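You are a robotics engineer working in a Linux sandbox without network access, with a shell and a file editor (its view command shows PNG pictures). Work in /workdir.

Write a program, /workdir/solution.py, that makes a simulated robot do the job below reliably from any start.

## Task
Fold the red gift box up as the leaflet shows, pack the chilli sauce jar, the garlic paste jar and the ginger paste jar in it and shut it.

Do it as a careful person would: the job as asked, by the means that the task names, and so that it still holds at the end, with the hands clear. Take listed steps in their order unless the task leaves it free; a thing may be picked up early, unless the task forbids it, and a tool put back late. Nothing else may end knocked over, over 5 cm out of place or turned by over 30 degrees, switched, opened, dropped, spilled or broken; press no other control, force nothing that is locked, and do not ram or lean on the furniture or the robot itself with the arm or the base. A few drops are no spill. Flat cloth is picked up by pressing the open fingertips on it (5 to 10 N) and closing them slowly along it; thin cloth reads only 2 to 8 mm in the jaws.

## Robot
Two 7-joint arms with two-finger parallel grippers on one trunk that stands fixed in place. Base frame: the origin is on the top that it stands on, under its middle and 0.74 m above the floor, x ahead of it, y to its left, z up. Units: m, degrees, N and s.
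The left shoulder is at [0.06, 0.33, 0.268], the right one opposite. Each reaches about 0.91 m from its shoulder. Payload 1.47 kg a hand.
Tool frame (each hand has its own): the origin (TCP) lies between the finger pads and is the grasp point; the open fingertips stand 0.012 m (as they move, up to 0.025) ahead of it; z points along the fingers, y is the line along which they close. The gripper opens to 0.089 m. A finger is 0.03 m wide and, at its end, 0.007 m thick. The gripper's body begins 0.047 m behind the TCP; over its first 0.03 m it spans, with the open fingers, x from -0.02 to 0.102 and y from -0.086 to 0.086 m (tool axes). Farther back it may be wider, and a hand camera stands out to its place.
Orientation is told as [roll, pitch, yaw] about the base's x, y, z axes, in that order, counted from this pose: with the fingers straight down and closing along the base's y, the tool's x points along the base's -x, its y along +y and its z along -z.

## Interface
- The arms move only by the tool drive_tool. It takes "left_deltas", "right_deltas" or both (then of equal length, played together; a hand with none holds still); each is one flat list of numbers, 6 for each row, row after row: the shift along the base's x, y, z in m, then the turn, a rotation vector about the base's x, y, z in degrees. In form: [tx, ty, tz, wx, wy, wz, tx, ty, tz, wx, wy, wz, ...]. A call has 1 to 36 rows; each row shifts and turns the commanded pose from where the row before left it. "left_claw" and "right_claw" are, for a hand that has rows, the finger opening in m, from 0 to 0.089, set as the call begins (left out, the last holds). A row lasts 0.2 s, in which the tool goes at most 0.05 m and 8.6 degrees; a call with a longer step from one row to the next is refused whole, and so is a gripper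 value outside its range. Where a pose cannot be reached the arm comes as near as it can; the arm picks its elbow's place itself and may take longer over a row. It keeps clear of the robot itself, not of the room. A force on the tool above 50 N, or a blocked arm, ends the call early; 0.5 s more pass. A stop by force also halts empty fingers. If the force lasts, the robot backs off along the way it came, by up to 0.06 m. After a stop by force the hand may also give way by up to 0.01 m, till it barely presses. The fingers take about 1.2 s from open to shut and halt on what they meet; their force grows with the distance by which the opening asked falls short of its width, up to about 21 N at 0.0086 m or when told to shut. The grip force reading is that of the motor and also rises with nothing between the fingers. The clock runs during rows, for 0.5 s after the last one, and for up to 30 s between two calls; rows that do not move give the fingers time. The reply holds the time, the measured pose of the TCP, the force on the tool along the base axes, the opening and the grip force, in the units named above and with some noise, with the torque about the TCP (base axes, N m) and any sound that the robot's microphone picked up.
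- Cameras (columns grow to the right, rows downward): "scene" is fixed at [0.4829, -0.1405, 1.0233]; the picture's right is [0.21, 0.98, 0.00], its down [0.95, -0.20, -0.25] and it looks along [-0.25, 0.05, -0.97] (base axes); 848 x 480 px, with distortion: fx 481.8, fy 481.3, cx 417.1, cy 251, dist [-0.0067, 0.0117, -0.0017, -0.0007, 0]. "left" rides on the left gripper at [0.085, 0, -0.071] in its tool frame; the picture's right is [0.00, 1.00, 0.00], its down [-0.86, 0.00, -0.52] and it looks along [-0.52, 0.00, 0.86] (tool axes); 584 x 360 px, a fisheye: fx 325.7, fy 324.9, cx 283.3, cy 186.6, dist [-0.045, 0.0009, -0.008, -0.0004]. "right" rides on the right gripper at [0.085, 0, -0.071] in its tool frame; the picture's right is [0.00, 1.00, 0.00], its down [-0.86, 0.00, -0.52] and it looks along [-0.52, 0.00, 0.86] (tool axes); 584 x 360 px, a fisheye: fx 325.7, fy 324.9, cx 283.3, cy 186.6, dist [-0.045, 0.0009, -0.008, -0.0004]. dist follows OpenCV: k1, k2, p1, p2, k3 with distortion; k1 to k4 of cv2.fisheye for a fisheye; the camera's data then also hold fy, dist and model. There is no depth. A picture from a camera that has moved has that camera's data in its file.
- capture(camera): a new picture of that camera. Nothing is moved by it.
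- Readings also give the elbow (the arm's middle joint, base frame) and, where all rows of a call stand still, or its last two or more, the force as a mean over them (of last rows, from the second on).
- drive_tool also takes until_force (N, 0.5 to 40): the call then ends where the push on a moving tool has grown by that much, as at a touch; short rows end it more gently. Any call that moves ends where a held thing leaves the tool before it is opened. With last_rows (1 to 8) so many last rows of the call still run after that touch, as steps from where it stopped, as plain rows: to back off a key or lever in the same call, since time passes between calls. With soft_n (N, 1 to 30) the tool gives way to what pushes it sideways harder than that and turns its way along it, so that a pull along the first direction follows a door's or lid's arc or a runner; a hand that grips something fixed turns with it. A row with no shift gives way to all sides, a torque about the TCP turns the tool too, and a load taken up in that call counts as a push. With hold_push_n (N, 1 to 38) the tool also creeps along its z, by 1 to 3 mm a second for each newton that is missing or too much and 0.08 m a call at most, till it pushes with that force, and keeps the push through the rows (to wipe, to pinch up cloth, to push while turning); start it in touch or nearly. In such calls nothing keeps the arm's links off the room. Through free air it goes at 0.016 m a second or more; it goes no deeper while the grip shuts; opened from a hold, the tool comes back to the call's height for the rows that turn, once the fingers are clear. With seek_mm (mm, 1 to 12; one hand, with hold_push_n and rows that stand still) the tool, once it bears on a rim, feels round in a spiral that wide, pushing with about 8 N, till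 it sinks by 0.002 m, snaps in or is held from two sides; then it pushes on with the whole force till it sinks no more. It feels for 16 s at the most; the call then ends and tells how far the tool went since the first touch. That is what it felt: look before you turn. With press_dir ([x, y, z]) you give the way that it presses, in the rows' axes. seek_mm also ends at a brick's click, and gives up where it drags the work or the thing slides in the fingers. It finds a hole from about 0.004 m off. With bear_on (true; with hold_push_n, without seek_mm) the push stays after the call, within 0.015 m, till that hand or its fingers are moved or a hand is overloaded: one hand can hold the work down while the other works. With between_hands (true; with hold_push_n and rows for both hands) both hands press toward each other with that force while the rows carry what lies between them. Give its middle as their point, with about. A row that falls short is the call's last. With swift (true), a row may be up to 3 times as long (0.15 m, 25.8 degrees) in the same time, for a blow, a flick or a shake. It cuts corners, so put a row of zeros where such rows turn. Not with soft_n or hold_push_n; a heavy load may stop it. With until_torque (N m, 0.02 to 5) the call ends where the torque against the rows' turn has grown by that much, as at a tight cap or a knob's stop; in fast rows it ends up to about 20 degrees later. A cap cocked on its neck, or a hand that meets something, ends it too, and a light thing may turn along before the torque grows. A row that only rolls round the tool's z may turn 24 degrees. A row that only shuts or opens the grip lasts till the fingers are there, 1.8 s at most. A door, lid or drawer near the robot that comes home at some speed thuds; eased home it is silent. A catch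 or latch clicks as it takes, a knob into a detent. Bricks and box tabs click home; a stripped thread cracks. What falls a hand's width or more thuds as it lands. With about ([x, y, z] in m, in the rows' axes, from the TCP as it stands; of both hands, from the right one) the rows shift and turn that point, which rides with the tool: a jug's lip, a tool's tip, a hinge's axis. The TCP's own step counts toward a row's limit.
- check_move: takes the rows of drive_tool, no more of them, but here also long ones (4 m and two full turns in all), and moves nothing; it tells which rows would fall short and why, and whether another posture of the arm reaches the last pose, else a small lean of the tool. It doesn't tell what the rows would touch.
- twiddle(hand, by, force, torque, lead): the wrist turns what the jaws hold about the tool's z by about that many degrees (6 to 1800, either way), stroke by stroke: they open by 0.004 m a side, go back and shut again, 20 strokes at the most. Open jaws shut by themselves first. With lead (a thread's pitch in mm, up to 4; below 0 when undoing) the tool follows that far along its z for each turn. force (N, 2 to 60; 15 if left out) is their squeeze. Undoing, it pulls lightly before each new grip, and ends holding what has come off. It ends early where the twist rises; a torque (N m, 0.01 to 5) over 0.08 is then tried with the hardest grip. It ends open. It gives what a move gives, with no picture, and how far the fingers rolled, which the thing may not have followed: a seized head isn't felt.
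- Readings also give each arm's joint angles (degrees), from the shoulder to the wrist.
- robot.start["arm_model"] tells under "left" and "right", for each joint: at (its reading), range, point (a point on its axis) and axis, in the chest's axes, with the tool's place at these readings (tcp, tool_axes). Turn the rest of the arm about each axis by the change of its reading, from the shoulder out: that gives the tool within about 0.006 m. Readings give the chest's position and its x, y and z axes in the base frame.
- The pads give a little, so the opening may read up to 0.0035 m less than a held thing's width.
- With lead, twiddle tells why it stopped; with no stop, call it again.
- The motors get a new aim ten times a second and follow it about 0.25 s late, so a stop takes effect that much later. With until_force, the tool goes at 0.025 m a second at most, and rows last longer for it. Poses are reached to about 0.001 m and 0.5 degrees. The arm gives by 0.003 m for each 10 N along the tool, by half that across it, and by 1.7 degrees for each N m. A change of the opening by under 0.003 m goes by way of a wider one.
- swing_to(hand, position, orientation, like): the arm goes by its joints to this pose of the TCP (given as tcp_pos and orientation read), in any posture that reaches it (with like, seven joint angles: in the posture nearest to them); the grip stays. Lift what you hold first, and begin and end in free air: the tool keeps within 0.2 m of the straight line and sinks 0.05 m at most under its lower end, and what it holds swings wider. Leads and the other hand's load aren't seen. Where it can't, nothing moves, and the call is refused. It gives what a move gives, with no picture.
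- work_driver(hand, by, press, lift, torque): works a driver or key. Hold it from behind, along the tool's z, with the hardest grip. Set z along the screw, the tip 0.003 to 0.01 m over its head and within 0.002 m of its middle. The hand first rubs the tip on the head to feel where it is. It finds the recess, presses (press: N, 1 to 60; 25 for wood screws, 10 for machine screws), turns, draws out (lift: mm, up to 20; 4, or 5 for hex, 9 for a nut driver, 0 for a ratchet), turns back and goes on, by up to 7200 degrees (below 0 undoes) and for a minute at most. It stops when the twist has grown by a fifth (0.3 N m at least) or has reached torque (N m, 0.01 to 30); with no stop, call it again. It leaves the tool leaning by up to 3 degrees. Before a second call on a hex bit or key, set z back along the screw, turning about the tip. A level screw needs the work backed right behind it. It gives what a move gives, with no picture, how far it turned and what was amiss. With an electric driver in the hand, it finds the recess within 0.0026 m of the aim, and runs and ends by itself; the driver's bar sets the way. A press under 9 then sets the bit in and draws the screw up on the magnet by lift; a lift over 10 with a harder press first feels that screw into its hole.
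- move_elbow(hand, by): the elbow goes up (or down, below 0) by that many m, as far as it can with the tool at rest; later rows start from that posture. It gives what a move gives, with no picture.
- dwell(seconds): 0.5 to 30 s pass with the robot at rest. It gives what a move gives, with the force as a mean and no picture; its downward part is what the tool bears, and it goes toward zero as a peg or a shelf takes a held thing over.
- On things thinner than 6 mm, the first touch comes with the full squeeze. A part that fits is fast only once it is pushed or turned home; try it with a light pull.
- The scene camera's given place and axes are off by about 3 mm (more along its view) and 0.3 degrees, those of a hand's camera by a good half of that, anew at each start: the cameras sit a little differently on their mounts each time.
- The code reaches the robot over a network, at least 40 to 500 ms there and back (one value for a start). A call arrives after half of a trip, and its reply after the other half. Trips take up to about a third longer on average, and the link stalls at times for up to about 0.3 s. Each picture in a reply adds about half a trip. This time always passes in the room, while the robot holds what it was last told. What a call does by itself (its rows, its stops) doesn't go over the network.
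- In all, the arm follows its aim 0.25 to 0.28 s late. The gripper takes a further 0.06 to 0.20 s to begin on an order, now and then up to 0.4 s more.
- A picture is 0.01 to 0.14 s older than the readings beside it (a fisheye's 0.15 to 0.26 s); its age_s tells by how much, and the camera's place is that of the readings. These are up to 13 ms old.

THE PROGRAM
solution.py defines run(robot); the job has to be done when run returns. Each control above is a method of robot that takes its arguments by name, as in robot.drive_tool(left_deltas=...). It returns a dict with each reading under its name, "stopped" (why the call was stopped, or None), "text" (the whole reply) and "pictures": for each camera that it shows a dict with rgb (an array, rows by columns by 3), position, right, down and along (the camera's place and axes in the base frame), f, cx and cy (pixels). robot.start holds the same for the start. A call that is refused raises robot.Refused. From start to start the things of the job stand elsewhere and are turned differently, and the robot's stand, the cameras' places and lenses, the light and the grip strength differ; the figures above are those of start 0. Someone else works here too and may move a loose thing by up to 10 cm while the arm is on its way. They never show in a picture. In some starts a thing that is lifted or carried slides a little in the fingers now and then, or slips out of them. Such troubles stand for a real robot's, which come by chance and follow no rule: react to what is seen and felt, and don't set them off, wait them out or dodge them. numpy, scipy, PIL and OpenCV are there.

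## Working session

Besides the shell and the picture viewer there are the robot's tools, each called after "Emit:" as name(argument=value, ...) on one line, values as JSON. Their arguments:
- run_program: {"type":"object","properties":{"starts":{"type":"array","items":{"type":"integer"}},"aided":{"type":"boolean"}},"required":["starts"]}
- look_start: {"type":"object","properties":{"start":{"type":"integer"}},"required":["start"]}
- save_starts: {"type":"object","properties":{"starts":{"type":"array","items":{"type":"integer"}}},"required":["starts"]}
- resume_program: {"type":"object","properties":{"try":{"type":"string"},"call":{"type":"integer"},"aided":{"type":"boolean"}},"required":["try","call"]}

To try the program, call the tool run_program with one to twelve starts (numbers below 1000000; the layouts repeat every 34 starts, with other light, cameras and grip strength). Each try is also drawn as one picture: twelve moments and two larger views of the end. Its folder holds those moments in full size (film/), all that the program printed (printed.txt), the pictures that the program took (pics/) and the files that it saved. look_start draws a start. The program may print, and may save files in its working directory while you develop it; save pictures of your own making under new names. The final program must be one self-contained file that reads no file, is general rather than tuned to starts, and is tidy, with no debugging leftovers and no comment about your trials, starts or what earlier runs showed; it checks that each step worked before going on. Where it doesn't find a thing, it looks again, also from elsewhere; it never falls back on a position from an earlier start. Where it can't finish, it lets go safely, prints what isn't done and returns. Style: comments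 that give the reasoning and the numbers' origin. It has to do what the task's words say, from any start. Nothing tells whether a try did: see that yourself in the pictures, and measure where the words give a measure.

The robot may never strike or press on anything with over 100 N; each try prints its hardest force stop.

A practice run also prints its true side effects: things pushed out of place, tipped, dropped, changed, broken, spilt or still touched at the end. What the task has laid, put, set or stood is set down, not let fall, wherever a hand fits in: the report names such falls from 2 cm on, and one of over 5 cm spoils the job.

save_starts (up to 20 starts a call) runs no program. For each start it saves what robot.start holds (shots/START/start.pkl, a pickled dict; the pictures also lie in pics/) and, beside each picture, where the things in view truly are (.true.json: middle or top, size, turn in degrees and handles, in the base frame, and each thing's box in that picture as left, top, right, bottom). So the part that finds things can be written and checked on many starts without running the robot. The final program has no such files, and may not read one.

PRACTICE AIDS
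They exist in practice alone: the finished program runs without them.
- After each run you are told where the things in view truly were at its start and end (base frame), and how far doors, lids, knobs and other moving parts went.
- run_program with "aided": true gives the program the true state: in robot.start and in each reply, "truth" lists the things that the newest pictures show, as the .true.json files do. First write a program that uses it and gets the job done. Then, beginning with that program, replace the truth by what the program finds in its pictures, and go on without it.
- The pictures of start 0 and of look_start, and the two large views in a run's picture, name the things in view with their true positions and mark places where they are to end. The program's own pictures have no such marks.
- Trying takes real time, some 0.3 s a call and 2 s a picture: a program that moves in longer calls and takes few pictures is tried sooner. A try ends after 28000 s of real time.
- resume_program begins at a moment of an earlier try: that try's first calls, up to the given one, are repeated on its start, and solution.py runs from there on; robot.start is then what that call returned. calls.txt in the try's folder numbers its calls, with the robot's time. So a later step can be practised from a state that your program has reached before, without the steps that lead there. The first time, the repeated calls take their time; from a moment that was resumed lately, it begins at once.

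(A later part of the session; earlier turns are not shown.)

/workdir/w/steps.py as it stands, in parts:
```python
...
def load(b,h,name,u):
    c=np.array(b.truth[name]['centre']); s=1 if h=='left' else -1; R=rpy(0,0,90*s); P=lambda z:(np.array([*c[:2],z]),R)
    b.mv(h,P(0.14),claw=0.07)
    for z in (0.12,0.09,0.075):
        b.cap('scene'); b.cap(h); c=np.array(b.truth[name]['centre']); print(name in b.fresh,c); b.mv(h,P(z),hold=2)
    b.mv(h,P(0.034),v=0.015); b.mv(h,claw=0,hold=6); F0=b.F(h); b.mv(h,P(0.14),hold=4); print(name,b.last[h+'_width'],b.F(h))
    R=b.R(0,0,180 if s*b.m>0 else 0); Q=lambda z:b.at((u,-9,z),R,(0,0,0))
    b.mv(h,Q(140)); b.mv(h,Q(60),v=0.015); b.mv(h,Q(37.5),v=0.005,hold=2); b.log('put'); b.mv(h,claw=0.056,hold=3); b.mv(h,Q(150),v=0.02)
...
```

```bash
cd /workdir && cat src/a_geometry.py src/b_arms.py
```

```text
"""Fold the red gift box up, pack the three jars in it and shut it.

The blank is a roll-end mailer. Folded card springs back to about 0.575 of the angle that it was
taken to, so whatever has to stay up by itself is first folded well past its place. The steps
follow the leaflet: front and back wall, ears, side walls rolled in till their tabs click; then
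the jars; then tuck flap, wings and lid. After each step both hands stand back, and a model of the
card is fitted to the pictures to see where the box is and whether the step took.

Lengths are in mm, angles in degrees and forces in N; metres appear only in calls to the robot.
"""
from typing import NamedTuple

import cv2
import numpy as np
from scipy.spatial.transform import Rotation

UP = np.array([0.0, 0.0, 1.0])
SIGN = {"left": 1, "right": -1}
SHOULDER = {"left": np.array([60.0, 330.0]), "right": np.array([60.0, -330.0])}

# Places on the shut fingers, in tool axes: they end 24.3 ahead of the TCP, 29 wide and 13 thick.
TIP = np.array([0.0, 0.0, 24.3])
FAR_EDGE = np.array([-14.5, 0.0, 24.3])  # the edge away from the hand's camera
NEAR_EDGE = np.array([14.5, 0.0, 24.3])
TCP = np.zeros(3)


class Trouble(Exception):
    """A step did not go as planned; the hands get clear and it is tried again."""


class Unfinished(Exception):
    """The job cannot go on."""


# ------------------------------------------------------------------------------------------------
# Geometry
# ------------------------------------------------------------------------------------------------

def sin(angle):
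    return np.sin(np.radians(angle))


def cos(angle):
    return np.cos(np.radians(angle))


def tan(angle):
    return np.tan(np.radians(angle))


def wrap(angle):
    return (angle + 180) % 360 - 180


def vec(*parts):
    return np.array(parts, float)


def length(vectors):
    return np.linalg.norm(vectors, axis=-1)


def dot(a, b):
    return (a * b).sum(axis=-1)


def unit(vectors):
    return vectors / np.maximum(length(vectors), 1e-9)[..., None]


def heading(angle):
    return vec(cos(angle), sin(angle), 0)


def rotation(rotvec):
    return Rotation.from_rotvec(rotvec, degrees=True).as_matrix()


def between(first, last, count):
    """Even steps from first (left out) to last."""
    return np.linspace(first, last, count + 1)[1:]


def tool_axes(top, camera):
    """Axes of a hand whose wrist lies towards `top` and whose camera lies towards `camera`."""
    z = -unit(top)
    x = unit(camera - z * (camera @ z))
    return np.column_stack([x, np.cross(z, x), z])


class Pose(NamedTuple):
    place: np.ndarray
    axes: np.ndarray

    def shifted(self, by):
        return Pose(self.place + by, self.axes)

    def drawn_back(self, by):
        return self.shifted(-by * self.axes[:, 2])

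    def turned(self, rotvec, about):
        turn = rotation(rotvec)
        return Pose(about + turn @ (self.place - about), turn @ self.axes)

    def step_to(self, other):
        """Shift and rotation vector that lead to the other pose."""
        turn = Rotation.from_matrix(other.axes @ self.axes.T).as_rotvec(degrees=True)
        return np.r_[other.place - self.place, turn]


# ------------------------------------------------------------------------------------------------
# The box
# ------------------------------------------------------------------------------------------------
# Box axes: u along the long side, v towards the lid, z up, from the middle of the floor's underside.
# All sizes are measured on the flat blank. The card is 3 thick and hinges at mid-thickness.

HALF_CARD = 1.5
WALL_HINGE, WALL = 56.5, 65.0  # front and back wall: v of the hinge, height
SIDE_HINGE, EAR_HINGE, WING_HINGE = 98.3, 95.0, 87.5  # u of the hinges
SIDE_END = 233.5  # u of the flat side flap's end
LID = 109.4  # from the lid's hinge to the tuck flap's


class Panel(NamedTuple):
    parent: str
    hinge: tuple  # a point (u, v) of the crease
    axis: tuple  # a positive turn about it folds the panel up and in
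    outline: list


def blank_panels():
    """The blank's panels, parents first. Names ending in - and + lie towards -u and +u."""
    def mirrored(half):
        return half + [(-u, v) for u, v in reversed(half)]

    def strip(u0, v0, u1, v1):
        return [(u0, -v0), (u1, -v1), (u1, v1), (u0, v0)]

    panels = {
        "floor": Panel("", (0, 0), (0, 0), mirrored([(98.3, -56.5), (98.3, 56.5)])),
        "front": Panel("floor", (0, -56.5), (-1, 0), mirrored([(95, -121.5), (95, -56.5)])),
        "back": Panel("floor", (0, 56.5), (1, 0), mirrored([(95, 56.5), (95, 121.5)])),
        "lid": Panel("back", (0, 121.5), (1, 0), mirrored([(87.5, 121.5), (87.5, 231)])),
        "flap": Panel("lid", (0, 231), (1, 0), mirrored([(81, 231), (81, 270), (76, 282), (64, 289.5)])),
    }
    ear = [(95, 60), (147.3, 60), (147.3, 103), (122, 117), (95, 119.4)]
    wing = [(87.5, 124), (95, 124), (119, 139.5), (142.5, 169), (142.5, 205), (87.5, 225.5)]
    for sign, end in ((-1, "-"), (1, "+")):
        for name, parent, hinge, outline in (
                ("front ear", "front", 95, [(u, -v) for u, v in ear]),
                ("back ear", "back", 95, ear),
                ("wing", "lid", 87.5, wing),
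                ("outer", "floor", 98.3, strip(98.3, 57.5, 163.4, 57.5)),
                ("ridge", "outer" + end, 163.4, strip(163.4, 55, 170, 55)),
                ("inner", "ridge" + end, 170, strip(170, 54, 233.5, 51))):
            panels[name + end] = Panel(parent, (sign * hinge, 0), (0, -sign),
                                       [(sign * u, v) for u, v in outline])
    return panels


PANELS = blank_panels()


def panel_places(folds):
    """For each panel the turn and shift that take it from the flat blank to its folded place."""
    places = {"": (np.eye(3), np.zeros(3))}
    for name, panel in PANELS.items():
        fold = rotation(vec(*panel.axis, 0) * folds[name])
        hinge = vec(*panel.hinge, HALF_CARD)
        turn, shift = places[panel.parent]
        places[name] = (turn @ fold, shift + turn @ (hinge - fold @ hinge))
    return places


class Box:
    """Where the box is and how far each crease is folded.

    Every step is written once, for a `worker` hand at -u and a `helper` hand at +u. With
    side = -1 the u axis is mirrored and the hands change parts.
    """

    def __init__(self, centre, yaw, folds=()):
        self.centre, self.yaw, self.side = vec(centre[0], centre[1], 0), yaw, 1
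        self.folds = dict.fromkeys(PANELS, 0.0) | dict(folds)

    def face(self, side):
        """Choose the side to work on; returns (worker, helper)."""
        self.side = side
        return ("right", "left") if side > 0 else ("left", "right")

    def near(self, name):
        """The name of such a panel on the worker's side."""
        return name + ("-" if self.side > 0 else "+")

    @property
    def axes(self):
        return rotation(UP * self.yaw) * [self.side, 1, 1]

    def way(self, direction):
        return self.axes @ np.asarray(direction, float)

    def point(self, place):
        return self.centre + self.way(place)

    def lean(self, to_u, to_v, camera=-90):
        """Fingers down, the wrist leaning by these angles; camera towards 0 = +u, -90 = the front."""
        return tool_axes(self.way([tan(to_u), tan(to_v), 1]), self.way(heading(camera)))

    def put(self, place, axes, part=TIP):
        """The pose that brings this part of the hand to this place of the box."""
        return Pose(self.point(place) - axes @ part, axes)

    def place_of(self, pose, part=TIP):
        return self.axes.T @ (pose.place + pose.axes @ part - self.centre)

    def is_at(self, centre, yaw):
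        return length(self.centre[:2] - centre) < 20 and abs(wrap(self.yaw - yaw)) < 6

    def stages_to(self, centre, yaw, count):
        """The box at even stages of a slide from here to there, both ends included."""
        return [Box(self.centre[:2] + t * (centre - self.centre[:2]), self.yaw + t * wrap(yaw - self.yaw), self.folds)
                for t in np.linspace(0, 1, count)]


def on_wall(end, angle, u, reach, gap=0.0):
    """A place `gap` outside the back (end = 1) or front (-1) wall's plane, `reach` from its hinge."""
    out = gap + HALF_CARD
    return vec(u, end * (WALL_HINGE + reach * cos(angle) + out * sin(angle)),
               HALF_CARD + reach * sin(angle) - out * cos(angle))


def on_lid(tilt, u, reach, inside=0.0, back_wall=88.0):
    """A place `inside` the lid's mid-plane; the lid's tilt counts forward from upright."""
    return vec(u, WALL_HINGE + WALL * cos(back_wall) - reach * sin(tilt) - inside * cos(tilt),
               HALF_CARD + WALL * sin(back_wall) + reach * cos(tilt) - inside * sin(tilt))


def finger_depth(axes, normal):
    """How far the shut fingertips' nearest corner stands out from their middle along a normal."""
    return np.abs(axes.T @ normal) @ [14.5, 6.5, 0]


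# ------------------------------------------------------------------------------------------------
# The arms
# ------------------------------------------------------------------------------------------------

FINGERS_DOWN = np.diag([-1.0, 1.0, -1.0])  # the tool's axes at orientation [0, 0, 0]
MAX_ROWS = 36
# Joint angles with the hand over the table's front. The last joint is near its middle, and the left
# elbow is turned inward by the third one, since a wall may stand only 200 beside that shoulder.
POSTURE = {"left": [-8, -11, 30, 121, 13, 82, 27], "right": [22, -10, 2, 122, 9, 81, 31]}


def as_rows(steps):
    return [float(x) for step in steps for x in (*step[:3] / 1000, *step[3:])]


class Arms:
    """Moves by poses instead of by rows, and keeps the latest readings."""

    def __init__(self, robot):
        self.robot = robot
        self.reading = robot.start
        self.clicks = 0
        self.jaws = {hand: self.width(hand) for hand in SIGN}  # the openings last asked for
        # Rows count from the commanded pose, which under load is not the measured one.
        self.aim = {hand: self.pose(hand) for hand in SIGN}

    def note(self, reply):
        self.reading = reply
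        self.clicks += sum(line.count("click") for line in reply["text"].splitlines()
                           if line.startswith("heard"))

    def pose(self, hand):
        turn = Rotation.from_euler("xyz", self.reading[hand + "_orientation"], degrees=True)
        return Pose(1000 * np.array(self.reading[hand + "_tcp_pos"]), turn.as_matrix() @ FINGERS_DOWN)

    def joints(self, hand):
        return np.array(self.reading[hand + "_joint angles"])

    def force(self, hand):
        return np.array(self.reading.get(hand + "_mean force", self.reading[hand + "_wrist_force"]))

    def width(self, hand):
        return 1000 * self.reading[hand + "_width"]

    def go(self, hand, *poses, jaws=None, **options):
        """Move one hand through poses; see move()."""
        return self.move({hand: list(poses) or [self.aim[hand]]},
                         jaws={} if jaws is None else {hand: jaws}, **options)

    def move(self, paths, jaws=None, step=30, hold=0, touch=None, carrying=False):
        """Move the hands together through their poses, `step` mm a row at most.

        `hold` still rows follow, for the fingers or for a steady force reading. With `touch` the
        move ends where the push has grown by that much; returns whether it ran to its end.
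        """
        legs = max(map(len, paths.values()))
        paths = {hand: path + path[-1:] * (legs - len(path)) for hand, path in paths.items()}
        rows, leg_of_row = self.cut_into_rows(paths, step, hold)
        self.jaws.update(jaws or {})
        options = {hand + "_claw": float(width) / 1000 for hand, width in (jaws or {}).items()}
        if touch:
            options["until_force"] = touch
        for first in range(0, len(leg_of_row), MAX_ROWS):
            deltas = {hand + "_deltas": as_rows(rows[hand][first:first + MAX_ROWS]) for hand in paths}
            self.note(self.robot.drive_tool(**deltas, **options))
            stopped = self.reading["stopped"]
            if not stopped and "hand out of reach" in self.reading["text"]:
                self.aim.update({hand: self.pose(hand) for hand in paths})
                miss = max(length(self.aim[hand].place - path[-1].place) for hand, path in paths.items())
                if miss > 8:
                    raise Trouble(f"a hand fell {miss:.0f} mm short")
                return True
            if not stopped:
                continue
            # A stop sets the aims of both hands to where they are, so a pin has to be put back.
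            pins = {hand: [aim] for hand, aim in self.aim.items()
                    if hand not in paths and length(aim.place - self.pose(hand).place) > 3}
            self.aim = {hand: self.pose(hand) for hand in SIGN}
            if "held thing" in stopped and not carrying:
                if pins:
                    self.move(pins, step=2)
                # Card that brushes both fingers and leaves them counts as a held thing, too. The move
                # goes on, unless it was a hard push: that would be built up again on top of what is left.
                if any(length(self.force(hand)) > 15 for hand in paths):
                    return True
                row = first + int(stopped.split("row ")[1].split()[0].strip(",.:;")) - 1
                leg = leg_of_row[min(row, len(leg_of_row) - 1)]
                return self.move({hand: path[leg:] for hand, path in paths.items()},
                                 jaws, step, hold, touch)
            if touch and "held thing" not in stopped:
                return False
            raise Trouble(stopped)
        self.aim.update({hand: path[-1] for hand, path in paths.items()})
        return True

    def move_both(self, pairs, **options):
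        """Like move(), with a pose for either hand at each stage."""
        return self.move({hand: [pair[hand] for pair in pairs] for hand in SIGN}, **options)

    def cut_into_rows(self, paths, step, hold):
        rows, leg_of_row = {hand: [] for hand in paths}, []
        for leg in range(max(map(len, paths.values()))):
            steps = {hand: (path[leg - 1] if leg else self.aim[hand]).step_to(path[leg])
                     for hand, path in paths.items()}
            count = int(np.ceil(max(max(length(s[:3]) / step, length(s[3:]) / 7, 0.5)
                                    for s in steps.values()) - 1e-6))
            for hand in paths:
                rows[hand] += [steps[hand] / count] * count
            leg_of_row += [leg] * count
        for hand in paths:
            rows[hand] += [np.zeros(6)] * hold
        return rows, leg_of_row + leg_of_row[-1:] * hold

    def settle(self, hands=SIGN, tolerance=2.5):
        """In free air, mend any offset that a stop or the arm's own error has left in the aims."""
        wanted = {hand: [self.aim[hand]] for hand in hands
                  if length(self.aim[hand].place - self.pose(hand).place) > tolerance}
        if wanted:
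            self.aim.update({hand: self.pose(hand) for hand in wanted})
            self.move(wanted, hold=2)

    def swing(self, hand, pose):
        """Go by the joints, into the arm's usual posture."""
        orientation = Rotation.from_matrix(pose.axes @ FINGERS_DOWN).as_euler("xyz", degrees=True)
        self.note(self.robot.swing_to(hand=hand, position=(pose.place / 1000).tolist(),
                                      orientation=orientation.tolist(), like=POSTURE[hand]))
        self.aim[hand] = self.pose(hand) if self.reading["stopped"] else pose

    def skeleton(self, hand, angles):
        """A point on each joint's axis, the axes, and the tool's pose at these joint angles."""
        model = self.robot.start["arm_model"][hand]
        turn, shift, points, axes = np.eye(3), 1000 * vec(*self.reading["chest position"]), [], []
        for point, axis, angle in zip(1000 * np.array(model["point"]), np.array(model["axis"]), angles - model["at"]):
            points.append(turn @ point + shift)
            axes.append(turn @ axis)
            turn = turn @ rotation(axis * angle)
            shift = points[-1] - turn @ point
        tool = Pose(turn @ (1000 * vec(*model["tcp"])) + shift, turn @ np.array(model["tool_axes"]).T)
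        return np.array(points), np.array(axes), tool

    def elbows(self, hand, poses):
        """How far the elbow is bent, and how far to the left it reaches, all along a way. The robot
        takes the least joint motion for each small step, and so does this."""
        angles = self.joints(hand)
        for pose in poses:
            for share in (1 / 4, 1 / 3, 1 / 2, 1, 1):
                points, axes, tool = self.skeleton(hand, angles)
                # The forearm's end is a drum on the elbow's axis, 58 in radius and 130 out.
                yield angles[3], points[3, 1] + 130 * abs(axes[3, 1]) + 58 * length(axes[3, [0, 2]])
                slopes = np.hstack([np.radians(np.cross(axes, tool.place - points)), axes]).T
                angles = angles + np.linalg.lstsq(slopes, share * tool.step_to(pose), rcond=None)[0]

    def can_follow(self, hand, poses, wall):
        """Whether the arm gets through these poses without meeting its limits, the robot or the wall.
        At the elbow's end, 181, the arm swings it far aside, and on the left that is the wall."""
        if hand == "left" and any(bend > 180 or left > wall - 8 for bend, left in self.elbows(hand, poses)):
            return False
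        steps = [a.step_to(b) for a, b in zip([self.aim[hand]] + poses, poses)]
        try:
            verdict = self.robot.check_move(**{hand + "_deltas": as_rows(steps)})
        except self.robot.Refused:
            return False
        return "fall short" not in verdict["text"]

    def press(self, hand, wanted):
        """Build up a push on the card by small steps, till the force on the tool is `wanted`.

        Card slides on the table once the sideways force passes 0.4 of the downward one, so the
        sideways part is kept in proportion all the way. The arm gives by 0.1 to 0.5 mm for each
        newton, depending on its posture, so the gain adapts.
        """
        gain, missing = 0.17, 0.0
        for _ in range(18):
            force = self.force(hand)
            error = wanted - force
            if length(error[:2]) < 0.15 * wanted[2] and -0.35 < error[2] / wanted[2] < 0.1:
                break
            if missing * error[2] < -20:
                gain = max(0.05, gain / 2)
            elif missing * error[2] > 0 and abs(missing - error[2]) < 4:
                gain = min(0.35, gain * 1.3)
            missing = error[2]
            error[:2] = wanted[:2] * min(1, force[2] / wanted[2]) - force[:2]
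            error[2] = np.clip(error[2], -7, 7 if length(error[:2]) < 2 + 0.2 * force[2] else 1)
            self.go(hand, self.aim[hand].shifted(-gain * error * [0.6, 0.6, 1]), step=2, hold=2)
        if self.force(hand)[2] < 0.6 * wanted[2]:
            raise Trouble("the card could not be held down")

    def pinch(self, hand, least, most, what):
        self.go(hand, jaws=0, hold=6)
        if not least < self.width(hand) < most:
            raise Trouble(f"the {what} is not in the jaws")
```

```bash
cd /workdir && cat src/d_bench.py src/g_job.py; cat build.py
```

```text
# ------------------------------------------------------------------------------------------------
# What all steps share
# ------------------------------------------------------------------------------------------------

WRIST = 247  # from the TCP back to the wrist
ANYWHERE = 400  # a search that reaches this far covers the table


class Stance(NamedTuple):
    """A hand with level jaws; its camera lies towards `azimuth`, and its wrist leans that way."""
    x: float
    y: float
    z: float
    azimuth: float
    tilt: float

    @property
    def pose(self):
        way = heading(self.azimuth)
        return Pose(vec(self.x, self.y, self.z), tool_axes(way * sin(self.tilt) + UP * cos(self.tilt), way))

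    def at(self, z):
        return self._replace(z=z)

    def polar(self, hand):
        """The wrist's distance and bearing from the shoulder, height, twist of the hand, tilt."""
        wrist = vec(self.x, self.y) + WRIST * sin(self.tilt) * heading(self.azimuth)[:2] - SHOULDER[hand]
        bearing = np.degrees(np.arctan2(wrist[1], wrist[0]))
        return vec(length(wrist), bearing, self.z, wrap(self.azimuth - bearing), self.tilt)


def orbit(hand, first, last):
    """A way round the shoulder. A straight one could fold the arm up or wind up its last joint."""
    first, last = first.polar(hand), last.polar(hand)
    stances = []
    for radius, bearing, z, twist, tilt in between(first, last, 1 + int(max(abs(last - first) / [90, 18, 90, 45, 20]))):
        x, y = SHOULDER[hand] + (radius * heading(bearing) - WRIST * sin(tilt) * heading(bearing + twist))[:2]
        stances.append(Stance(x, y, z, bearing + twist, tilt))
    return stances


def watching(hand):
    """In front of the box and clear of it, with all of it in the hand's camera."""
    return Stance(385, 150 * SIGN[hand], 255, 10 * SIGN[hand], 15)


def aside(hand):
    """Out of the other hand's way, and looking at the table on the hand's own side."""
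    return Stance(385, 315 * SIGN[hand], 255, 10 * SIGN[hand], 15)


def across(hand):
    """Over the middle, looking between the arms."""
    return Stance(290, 30 * SIGN[hand], 300, -120 * SIGN[hand], -8)


def outward(hand):
    """Looking behind the hand's own arm."""
    return Stance(270, 375 * SIGN[hand], 270, -35 * SIGN[hand], -5)


class Bench:
    """The arms, the cameras and what is known about the things."""

    def __init__(self, robot):
        self.arms = Arms(robot)
        self.eyes = Eyes(robot, self.arms)
        self.box = None
        self.views = []
        self.latched = set()  # the sides whose tabs have clicked

    def stand_back(self):
        self.arms.move({hand: [watching(hand).pose] for hand in SIGN}, hold=2)
        for hand in SIGN:  # an elbow wanders off as the hand goes its rounds
            if abs(self.arms.joints(hand)[2] - POSTURE[hand][2]) > 10:
                self.arms.swing(hand, watching(hand).pose)
        self.arms.settle()

    def look(self, unsure=()):
        """Bring the box's place up to date, and the folds named as unsure."""
        self.views = self.eyes.look()
        return self.eyes.locate(self.box, self.views, unsure)

    def watch(self, unsure=()):
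        self.stand_back()
        if not (self.look(unsure) or self.eyes.locate(self.box, self.look_around([across]), unsure, ANYWHERE, 180)):
            raise Unfinished("the box is not to be seen")

    def look_around(self, lookouts, enough=lambda views: False):
        """Add pictures from either side to the last ones, and from these lookouts till there are enough."""
        self.arms.move({hand: [aside(hand).pose] for hand in SIGN}, jaws=dict.fromkeys(SIGN, 89), hold=4)
        views = self.views + self.eyes.look()
        for lookout in lookouts:
            for hand in SIGN:
                if not enough(views):
                    self.arms.go(hand, *[stance.pose for stance in orbit(hand, aside(hand), lookout(hand))], hold=2)
                    views += self.eyes.look([hand])
                    self.arms.go(hand, *[stance.pose for stance in orbit(hand, lookout(hand), aside(hand))])
        self.stand_back()
        return views

    def check_box_is_still_there(self):
        """A last look from close by, as someone may have moved the box while the hand was coming."""
        if self.eyes.has_moved(self.box, self.eyes.look()):
            raise Trouble("the box has been moved")

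    def get_clear(self):
        """Let go of the card and draw both hands back along their fingers."""
        for hand in SIGN:
            pose = self.arms.pose(hand)
            if pose.place[2] > 200 and pose.place[0] > 300:
                continue
            width = self.arms.width(hand)
            try:
                if width > 40 and self.arms.jaws[hand] == 0:  # a jar is never let fall
                    self.arms.go(hand, pose.shifted(UP * (30 - pose.place[2])), step=5, touch=4)
                    pose, width = self.arms.pose(hand), 56
                self.arms.go(hand, self.arms.aim[hand].drawn_back(2), jaws=max(width, 28) if width > 1 else 0, hold=4)
                self.arms.go(hand, pose.drawn_back(90), step=10)
                place, axes = self.arms.aim[hand]
                self.arms.go(hand, Pose(vec(place[0], place[1], max(place[2], 170)), axes), step=20)
            except Trouble as trouble:
                print(f"while getting clear: {trouble}")


# ------------------------------------------------------------------------------------------------
# The job
# ------------------------------------------------------------------------------------------------

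def in_notch(box, hand, end, tilt, inward, z=0.0):
    """Shut fingers in the corner between the side flap and the back (end = 1) or front (-1) ear.
    The camera points to the box's front, less `inward`; what is lower than the card stays 4 clear of it."""
    stance = Stance(0, 0, 0, box.yaw - 90 - SIGN[hand] * inward, tilt)
    axes, away = stance.pose.axes, vec(SIGN[hand], end)
    sole = np.array([(-x, y, 0) for x in (0, min(29, 3 / sin(tilt + 0.1))) for y in (-6.5, 6.5)]) @ axes.T @ box.axes
    place = away * (vec(147.3, 57.5) + 4 - (sole[:, :2] * away).min(axis=0))
    return Stance(*box.put((*place, z), axes, NEAR_EDGE).place, stance.azimuth, tilt)


class Step(NamedTuple):
    what: str
    act: callable
    done: callable
    unsure: tuple = ()  # the folds that are measured afresh afterwards
    with_jars: bool = False
    tries: int = 4


class Job(Folding, Packing):
    blank_stays = False

    def steps(self):
        def folded(least, *names):
            return lambda: all(self.box.folds[name] >= least for name in names)

        def ears(side, end):
            names = ("back ear" + end, "front ear" + end)
            return Step("fold the ears in", lambda: self.fold_ears(side), folded(EAR_IN, *names), names)

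        def side_wall(side):
            return Step("roll a side wall in", lambda: self.fold_side(side), lambda: side in self.latched)

        return [
            Step("clear the table", self.set_a_jar_aside, lambda: not self.awkward_jars(), (), True, 7),
            Step("lay the blank straight", self.slide_blank, lambda: self.blank_stays or self.box.is_at(*LIFTING_PLACE)),
            Step("raise the front wall", self.raise_front_wall, folded(FRONT_UP, "front"), ("front",), tries=5),
            Step("raise the back wall", self.raise_back_wall, folded(30, "back"), ("back", "front")),
            Step("crease the back wall", self.overfold_back_wall, folded(68, "back"), ("back",)),
            Step("crease the front wall", self.overfold_front_wall, folded(70, "front"), ("front",)),
            ears(-1, "+"), ears(1, "-"), side_wall(-1), side_wall(1),
            Step("pack the jars", self.pack_a_jar, lambda: len(self.packed) == 3, (), True, 10),
            Step("crease the tuck flap", self.crease_tuck_flap, folded(45, "flap"), ("flap",)),
            Step("shut the lid", self.shut_lid, self.lid_is_shut, ("lid", "flap", "wing-", "wing+")),
        ]

    def slide_blank(self):
        """Slide the flat blank to the middle. Fingertips cling to card no better than the table does,
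        so they do not press on it: they stand in two opposite notches, which cages it."""
        arms = self.arms
        if not self.can_turn_blank():
            raise Unfinished("there is no room to turn the blank round")
        stages = self.box.stages_to(*LIFTING_PLACE, 9)
        cage = self.choose_cage(stages[::4])
        if not cage:  # an arm's base is in the way; the front wall is raised here and serves as a handle
            self.blank_stays = True
            return

        def fingers(stage, z):
            return {hand: in_notch(stage, hand, *cage[hand], z[hand]).pose for hand in SIGN}

        arms.move_both([fingers(stages[0], dict.fromkeys(SIGN, z)) for z in (130, 14)],
                       jaws=dict.fromkeys(SIGN, 0), hold=2)
        arms.settle(tolerance=1.2)
        self.check_box_is_still_there()
        z = dict.fromkeys(SIGN, 1.0)
        for stage in stages[:1] * 2 + stages[1:]:
            arms.move_both([fingers(stage, z)], step=5, hold=2)
            for hand in SIGN:  # the fingertips are to skim the table; the arm gives 0.25 mm to a newton
                height = stage.place_of(arms.pose(hand), NEAR_EDGE)[2] - arms.force(hand)[2] / 4
                z[hand] -= 0.6 * (height - 0.4)
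        self.box = stages[-1]
        arms.move_both([fingers(self.box, dict.fromkeys(SIGN, z)) for z in (10, 130)], step=20)

    def can_turn_blank(self):
        return abs(wrap(self.box.yaw - LIFTING_PLACE[1])) < 75

    def choose_cage(self, stages):
        """For either hand the arguments of in_notch(), such that it is at ease and clear all the way; or None."""
        def options(hand, end):
            # Leaning forward keeps a wrist away from its shoulder. But in a front notch it turns
            # a slope to the side flap's edge, which the card can get under.
            for tilt, inward in ((0, 0), (20, 0), (30, 0), (20, 45), (30, 45)):
                way = [in_notch(stage, hand, end, tilt, inward) for stage in stages]
                radius = min(stance.polar(hand)[0] for stance in way)
                gap = self.clearance(way, self.jars, shape=SHUT_HAND)
                poses = [stance.pose for stance in [way[0].at(160)] + way]
                if radius > NEAREST_WRIST[hand] + 10 and gap > 5 and self.arms.can_follow(hand, poses, self.left_wall):
                    effort = tilt / 20 + inward / 45 + max(0, 250 - radius) / 15 + max(0, 30 - gap) / 8
                    yield effort + 4 * (end < 0 < tilt), (end, tilt, inward)

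        cages = []
        for end in (-1, 1):
            best = {hand: min(options(hand, end * SIGN[hand]), default=None) for hand in SIGN}
            # A finger behind the side flap that has to swing forward has the longer lever.
            leverage = end * wrap(stages[0].yaw - stages[-1].yaw) / 5
            if all(best.values()):
                cages.append((best["left"][0] + best["right"][0] - leverage, {hand: best[hand][1] for hand in SIGN}))
        return min(cages, key=lambda cage: cage[0])[1] if cages else None

    def lid_is_shut(self):
        """The lid is level; a wing or the flap left outside would be folded by less than 60."""
        folds = self.box.folds
        return folds["back"] + folds["lid"] > 177 and min(folds["flap"], folds["wing-"], folds["wing+"]) > 60

    def survey(self):
        """Find the blank and the jars. The flat blank also serves to calibrate the cameras."""
        for hand in SIGN:
            self.arms.swing(hand, aside(hand).pose)
        self.box = Box((250, 0), 90)
        self.stand_back()
        self.views = self.eyes.look()
        views = self.look_around([across])
        if not self.eyes.locate(self.box, views, reach=ANYWHERE, turn=180):
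            raise Unfinished("the blank is not to be seen")
        self.eyes.calibrate(self.box, views)
        self.left_wall = self.eyes.find_left_wall(views)
        self.note_jars(self.eyes.find_jars(views))

    def carry_out(self, step):
        """Act and look, till the step is seen to be done."""
        if step.with_jars and (self.latched or len(self.jars) < 3):
            self.find_jars()
        troubles = 0
        for _ in range(step.tries):
            if step.done():
                return
            try:
                step.act()
            except (Trouble, self.arms.robot.Refused) as trouble:
                print(f"{step.what}: {trouble}")
                self.get_clear()
                troubles += 1
            if step.with_jars:
                self.find_jars(thoroughly=troubles > 1)
            else:
                self.watch(step.unsure)
        if not step.done():
            raise Unfinished("it did not work in several tries")


def run(robot):
    job = Job(robot)
    to_do = job.steps()
    try:
        job.survey()
        while to_do:
            job.carry_out(to_do[0])
            to_do.pop(0)
    except (Unfinished, Trouble, robot.Refused) as reason:
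        job.get_clear()
        print(f"Stopped: {reason}. Not done: {'; '.join(step.what for step in to_do)}.")
        return
    print("The box is folded, packed with the three jars and shut.")
#!/usr/bin/env python3
# build.py final | build.py [truth] [last=N] [from=RUN:STEP] [hook=file]
import sys,glob,json,os,py_compile
src=''.join(open(f).read() for f in sorted(glob.glob('/workdir/src/*.py'))); a=dict((x.split('=')+[1])[:2] for x in sys.argv[1:])
if 'final' not in a:
    R=None
    if 'from' in a:
        r,k=a['from'].split(':'); d=sorted(glob.glob(f'/workdir/runs/{r}*'))[0]
        R=[m for m in map(json.loads,open(d+'/marks.txt')) if m[0]==k][-1]
        c=min((c for c in (l.split() for l in open(d+'/calls.txt')) if c[3]=='dwell'),key=lambda c:abs(float(c[1])-R[1])); print('try',d[9:],'call',c[0])
    src+=open('/workdir/w/dev.py').read()+(open(a['hook']).read() if 'hook' in a else '')+f"\nUSE_TRUTH={'truth' in a}; LAST={a.get('last',99)}; RESUME={R!r}\n"
open('/workdir/solution.py','w').write(src); py_compile.compile('/workdir/solution.py',doraise=True)
```

```bash
cd /workdir && cat shots/14/pics/*scene.true.json 2>/dev/null | head -c 2500; ls shots/14 shots/14/pics; python3 - <<'E'
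import json,glob
for s in range(34):
    seen={}
    for f in glob.glob(f'shots/{s}/**/*.true.json',recursive=True):
        d=json.load(open(f))
        for t in (d if isinstance(d,list) else d.get('things',[])):
            seen[t['name']]=t
    print(s,' | '.join(f"{n[:7]} {[round(1000*x) for x in (t.get('middle') or t.get('top'))[:3]]}" for n,t in sorted(seen.items()) if 'box' not in n))
E
```

```text
{"time_s": 0.0, "things": [{"name": "red gift box", "centre": [0.233, 0.119, 0.002], "size": [0.196, 0.113, 0.003], "yaw": 97.0, "tilt": 0, "foot_top_z": [0.0, 0.003], "box": [349, 225, 435, 288]}, {"name": "chilli sauce jar", "centre": [0.304, 0.372, 0.02], "size": [0.046, 0.046, 0.04], "yaw": -8.0, "tilt": 0, "foot_top_z": [0.0, 0.04], "box": [463, 310, 483, 330]}, {"name": "red gift box inside", "top": [0.229, 0.118, 0.003], "size": [0.152, 0.086], "yaw": 97.0}, {"name": "garlic paste jar", "centre": [-0.013, 0.45, 0.02], "size": [0.046, 0.046, 0.04], "yaw": 78.0, "tilt": 0, "foot_top_z": [0.0, 0.04], "box": [535, 211, 557, 232]}, {"name": "ginger paste jar", "centre": [0.009, -0.091, 0.02], "size": [0.046, 0.046, 0.04], "yaw": -55.0, "tilt": 0, "foot_top_z": [0.0, 0.04], "box": [348, 141, 366, 162]}, {"name": "red gift box left front ear", "centre": [0.334, 0.011, 0.002], "handles": [[0.333, -0.009, 0.002]], "moves": "turns", "axis": [-0.99, -0.12, 0.0], "pivot": [0.333, 0.036, 0.002], "now": -0.0, "shut_open": [90.0, 0.0], "box": [326, 262, 350, 289]}, {"name": "red gift box front wall", "centre": [0.321, 0.13, 0.002], "moves": "turns", "axis": [0.12, -0.99, 0.0], "pivot": [0.289, 0.126, 0.002], "now": 0.0, "shut_open": [90.0, 0.0], "box": [343, 266, 421, 311]}, {"name": "red gift box left outer wall", "centre": [0.249, -0.011, 0.002], "moves": "turns", "axis": [-0.99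, -0.12, 0.0], "pivot": [0.245, 0.021, 0.002], "now": -0.0, "shut_open": [90.0, 0.0], "box": [326, 218, 364, 265]}, {"name": "red gift box left wall top", "centre": [0.253, -0.047, 0.002], "moves": "turns", "axis": [-0.99, -0.12, 0.0], "pivot": [0.253, -0.043, 0.002], "now": 0.0, "shut_open": [90.0, 0.0], "box": [324, 219, 340, 257]}, {"name": "red gift box left inner wall", "centre": [0.258, -0.082, 0.002], "handles": [[0.261, -0.106, 0.002]], "moves": "turns", "axis": [-0.99, -0.12, 0.0], "pivot": [0.254, -0.05, 0.002], "now": 0.0, "shut_open": [90.0, 0.0], "box": [302, 213, 338, 257]}, {"name": "red gift box right front ear", "centre": [0.305, 0.249, 0.002], "handles": [[0.299, 0.268, 0.002]], "moves": "turns", "axis": [0.99, 0.12, 0.0], "pivot": [0.31, 0.224, 0.002], "now": -0.0, "shut_open": [90.0, 0.0], "box": [414, 288, 440, 313]}, {"name": "red gift box left back ear", "centre": [0.161, -0.011, 0.002], "handles": [[0.167, -0.03, 0.002]], "moves": "turns", "axis": [-0.99, -0.12, 0.0], "pivot": [0.155, 0.014, 0.002], "now": 0.0, "shut_open": [90.0, 0.0], "box": [347, 202, 372, 225]}shots/14:
pics
start.pkl

shots/14/pics:
000_left.json
000_left.png
000_left.true.json
000_right.json
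000_right.png
000_right.true.json
000_scene.json
000_scene.png
000_scene.true.jsonTraceback (most recent call last):
  File "<stdin>", line 8, in <module>
  File "<stdin>", line 8, in <genexpr>
TypeError: 'NoneType' object is not subscriptable
```

```bash
cd /workdir && cat runs/069_start48/printed.txt | tail -20; cat runs/069_start48/log.txt | tail -30; ls runs/069_start48 runs/069_start48/film; cat runs/069_start53/printed.txt | tail; tail -30 runs/069_start53/log.txt
```

```text
clear the table: the jar is no longer where it was
[147s] FAILED at 0: no way was found to set a jar aside: box 233,120,97  | est  ey0.48
ended 0 calls 73 cpu 10
[39s] survey: box 233,119,97  | est  ey0.48
jars [[305, 373], [9, -92], [-13, 450]] wall 769
runs/069_start48:
calls.txt
film
film.png
log.txt
looks.pkl
marks.txt
pics
printed.txt
solution.py
trace.txt

runs/069_start48/film:
00_0s.png
01_11s.png
02_26s.png
03_37s.png
04_49s.png
05_65s.png
06_80s.png
07_92s.png
08_103s.png
09_114s.png
10_138s.png
11_147s.png
clear the table: a hand fell 49 mm short
clear the table: a hand fell 15 mm short
[214s] FAILED at 0: no way was found to set a jar aside: box 191,81,96  | est  ey0.56
ended 0 calls 132 cpu 24
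[37s] survey: box 191,81,96  | est  ey0.48
jars [[63, -204], [-6, 230], [187, 428]] wall 729
```

```bash
cd /workdir && python3 - <<'E'
import json,glob
for s in range(34):
    seen={}
    for f in glob.glob(f'shots/{s}/pics/*.true.json'):
        d=json.load(open(f))
        for t in d['things']:
            seen[t['name']]=t
    print(s,' | '.join(f"{n[:7]} {[round(1000*x) for x in (t.get('centre') or t.get('top'))[:3]]}"+(f" {t.get('size')} y{t.get('yaw')} t{t.get('tilt')}" if 'jar' not in n else '') for n,t in sorted(seen.items()) if 'box' not in n))
E
```

```text
0 chilli  [97, 223, 20] | garlic  [310, 214, 20] | ginger  [270, -418, 20]
1 chilli  [363, -459, 20] | garlic  [22, -480, 20] | ginger  [184, 200, 20]
2 chilli  [64, 182, 20] | garlic  [176, 149, 20] | ginger  [194, -553, 20]
3 chilli  [277, 185, 20] | garlic  [101, 232, 20] | ginger  [226, -417, 20]
4 chilli  [220, 286, 20] | garlic  [348, 202, 20] | ginger  [108, -225, 20]
5 chilli  [280, 383, 20] | garlic  [350, 283, 20] | ginger  [252, -320, 20]
6 chilli  [285, 204, 20] | garlic  [127, 213, 20] | ginger  [308, -416, 20]
7 chilli  [332, 442, 20] | garlic  [227, 437, 20] | ginger  [85, -189, 20]
8 chilli  [237, 387, 20] | garlic  [357, 287, 20] | ginger  [132, -200, 20]
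9 chilli  [291, 341, 20] | garlic  [342, 253, 20] | ginger  [274, -328, 20]
10 chilli  [340, 157, 20] | garlic  [158, 197, 20] | ginger  [171, -427, 20]
11 chilli  [181, 286, 20] | garlic  [329, 294, 20] | ginger  [164, -561, 20]
12 chilli  [256, 339, 20] | garlic  [296, 213, 20] | ginger  [280, -372, 20]
13 chilli  [287, 149, 20] | garlic  [62, 118, 20] | ginger  [198, -611, 20]
14 chilli  [304, 372, 20] | garlic  [-13, 450, 20] | ginger  [9, -91, 20]
15 chilli  [303, 363, 20] | garlic  [160, 538, 20] | ginger  [104, -154, 20]
16 chilli  [352, 127, 20] | garlic  [287, 235, 20] | ginger  [349, -325, 20]
17 chilli  [130, 166, 20] | garlic  [360, 249, 20] | ginger  [193, -465, 20]
18 chilli  [293, 371, 20] | garlic  [92, 541, 20] | ginger  [239, -172, 20]
19 chilli  [-5, 228, 21] | garlic  [187, 428, 20] | ginger  [64, -205, 20]
20 chilli  [228, 235, 20] | garlic  [36, 223, 20] | ginger  [226, -364, 20]
21 chilli  [264, 411, 20] | garlic  [158, 532, 20] | ginger  [199, -318, 20]
22 chilli  [225, 300, 20] | garlic  [29, 215, 20] | ginger  [251, -313, 20]
23 chilli  [196, 246, 20] | garlic  [261, 125, 20] | ginger  [249, -393, 20]
24 chilli  [200, 135, 20] | garlic  [72, 169, 20] | ginger  [273, -514, 20]
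25 chilli  [269, 340, 20] | garlic  [19, 179, 20] | ginger  [51, -228, 20]
26 chilli  [289, 363, 20] | garlic  [136, 468, 20] | ginger  [209, -179, 20]
27 chilli  [258, 222, 20] | garlic  [220, 320, 20] | ginger  [234, -360, 20]
28 chilli  [252, 204, 20] | garlic  [77, 220, 20] | ginger  [-4, -499, 20]
29 chilli  [234, 186, 20] | garlic  [179, 261, 20] | ginger  [274, -460, 20]
30 chilli  [291, 145, 20] | garlic  [95, 178, 20] | ginger  [272, -419, 20]
31 chilli  [356, 301, 20] | garlic  [269, 414, 20] | ginger  [331, -362, 20]
32 chilli  [295, 238, 20] | garlic  [195, 277, 20] | ginger  [188, -426, 20]
33 chilli  [113, 177, 20] | garlic  [340, 270, 20] | ginger  [300, -341, 20]
```

View /workdir/runs/069_start48/film/11_147s.png

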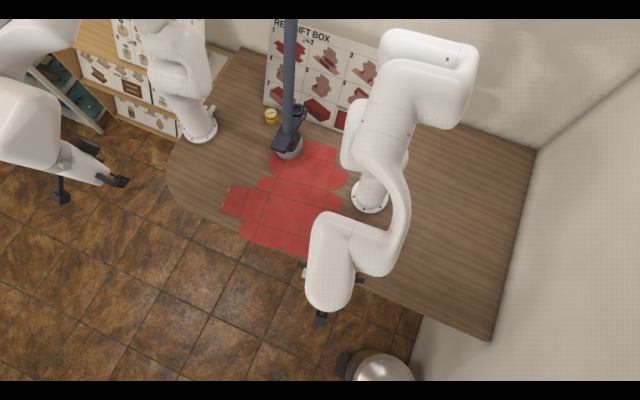

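```bash
cd /workdir && cat w/cam.py && cat > w/leaf.py <<'E'
import sys,pickle,numpy as np,cv2
sys.path.insert(0,'w')
tiles=[]
for s in range(34):
    st=pickle.load(open(f'shots/{s}/start.pkl','rb')); p=st['pictures']['scene']
    xs=np.arange(-330,100,2.); ys=np.arange(-420,420,2.)
    X,Y=np.meshgrid(xs,ys,indexing='ij'); P=np.stack([X,Y,0*X],-1)/1000-np.array(p['position'])
    z=P@np.array(p['along']); u=(P@np.array(p['right']))/z*p['f']+p['cx']; v=(P@np.array(p['down']))/z*p['f']+p['cy']
    im=cv2.remap(np.ascontiguousarray(p['rgb'][...,::-1]),u.astype('f4'),v.astype('f4'),cv2.INTER_LINEAR)
    for x,c in ((-80,(0,255,0)),(-130,(0,255,255)),(-180,(255,0,0))):
        r=int((x+330)/2); im[r,::4]=c
    cv2.putText(im,str(s),(5,20),0,0.7,(0,0,255),2); tiles.append(im)
for k in (0,1):
    t=tiles[k*18:k*18+18]; t+= [0*t[0]]*(18-len(t))
    cv2.imwrite(f'w/v{k}.png',np.vstack([np.hstack(t[i:i+3]) for i in range(0,18,3)]))
E
python3 w/leaf.py
```

```text
import numpy as np, cv2, json
def load(p):
    d=json.load(open(p+'.json')); d={k:(np.array(v) if isinstance(v,list) else v) for k,v in d.items()}
    d['rgb']=cv2.imread(p+'.png')[:,:,::-1].copy(); return d
def project(pic,P):
    P=np.asarray(P,float)-pic['position']
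    x,y,z=P@pic['right'],P@pic['down'],P@pic['along']
    k=pic['dist']
    if pic['model']=='fisheye':
        r=np.hypot(x,y)+1e-12; t=np.arctan2(r,z); t2=t*t
        s=t*(1+t2*(k[0]+t2*(k[1]+t2*(k[2]+t2*k[3]))))/r; a,b=x*s,y*s; ok=t<1.3
    else:
        ok=z>0.02; zz=np.where(ok,z,1); x,y=x/zz,y/zz; r2=x*x+y*y; s=1+r2*(k[0]+r2*(k[1]+r2*k[4]))
        a=x*s+2*k[2]*x*y+k[3]*(r2+2*x*x); b=y*s+k[2]*(r2+2*y*y)+2*k[3]*x*y; ok&=r2<2
    return np.stack([np.where(ok,pic['cx']+pic['f']*a,-1e4),np.where(ok,pic['cy']+pic['fy']*b,-1e4)],-1)
```

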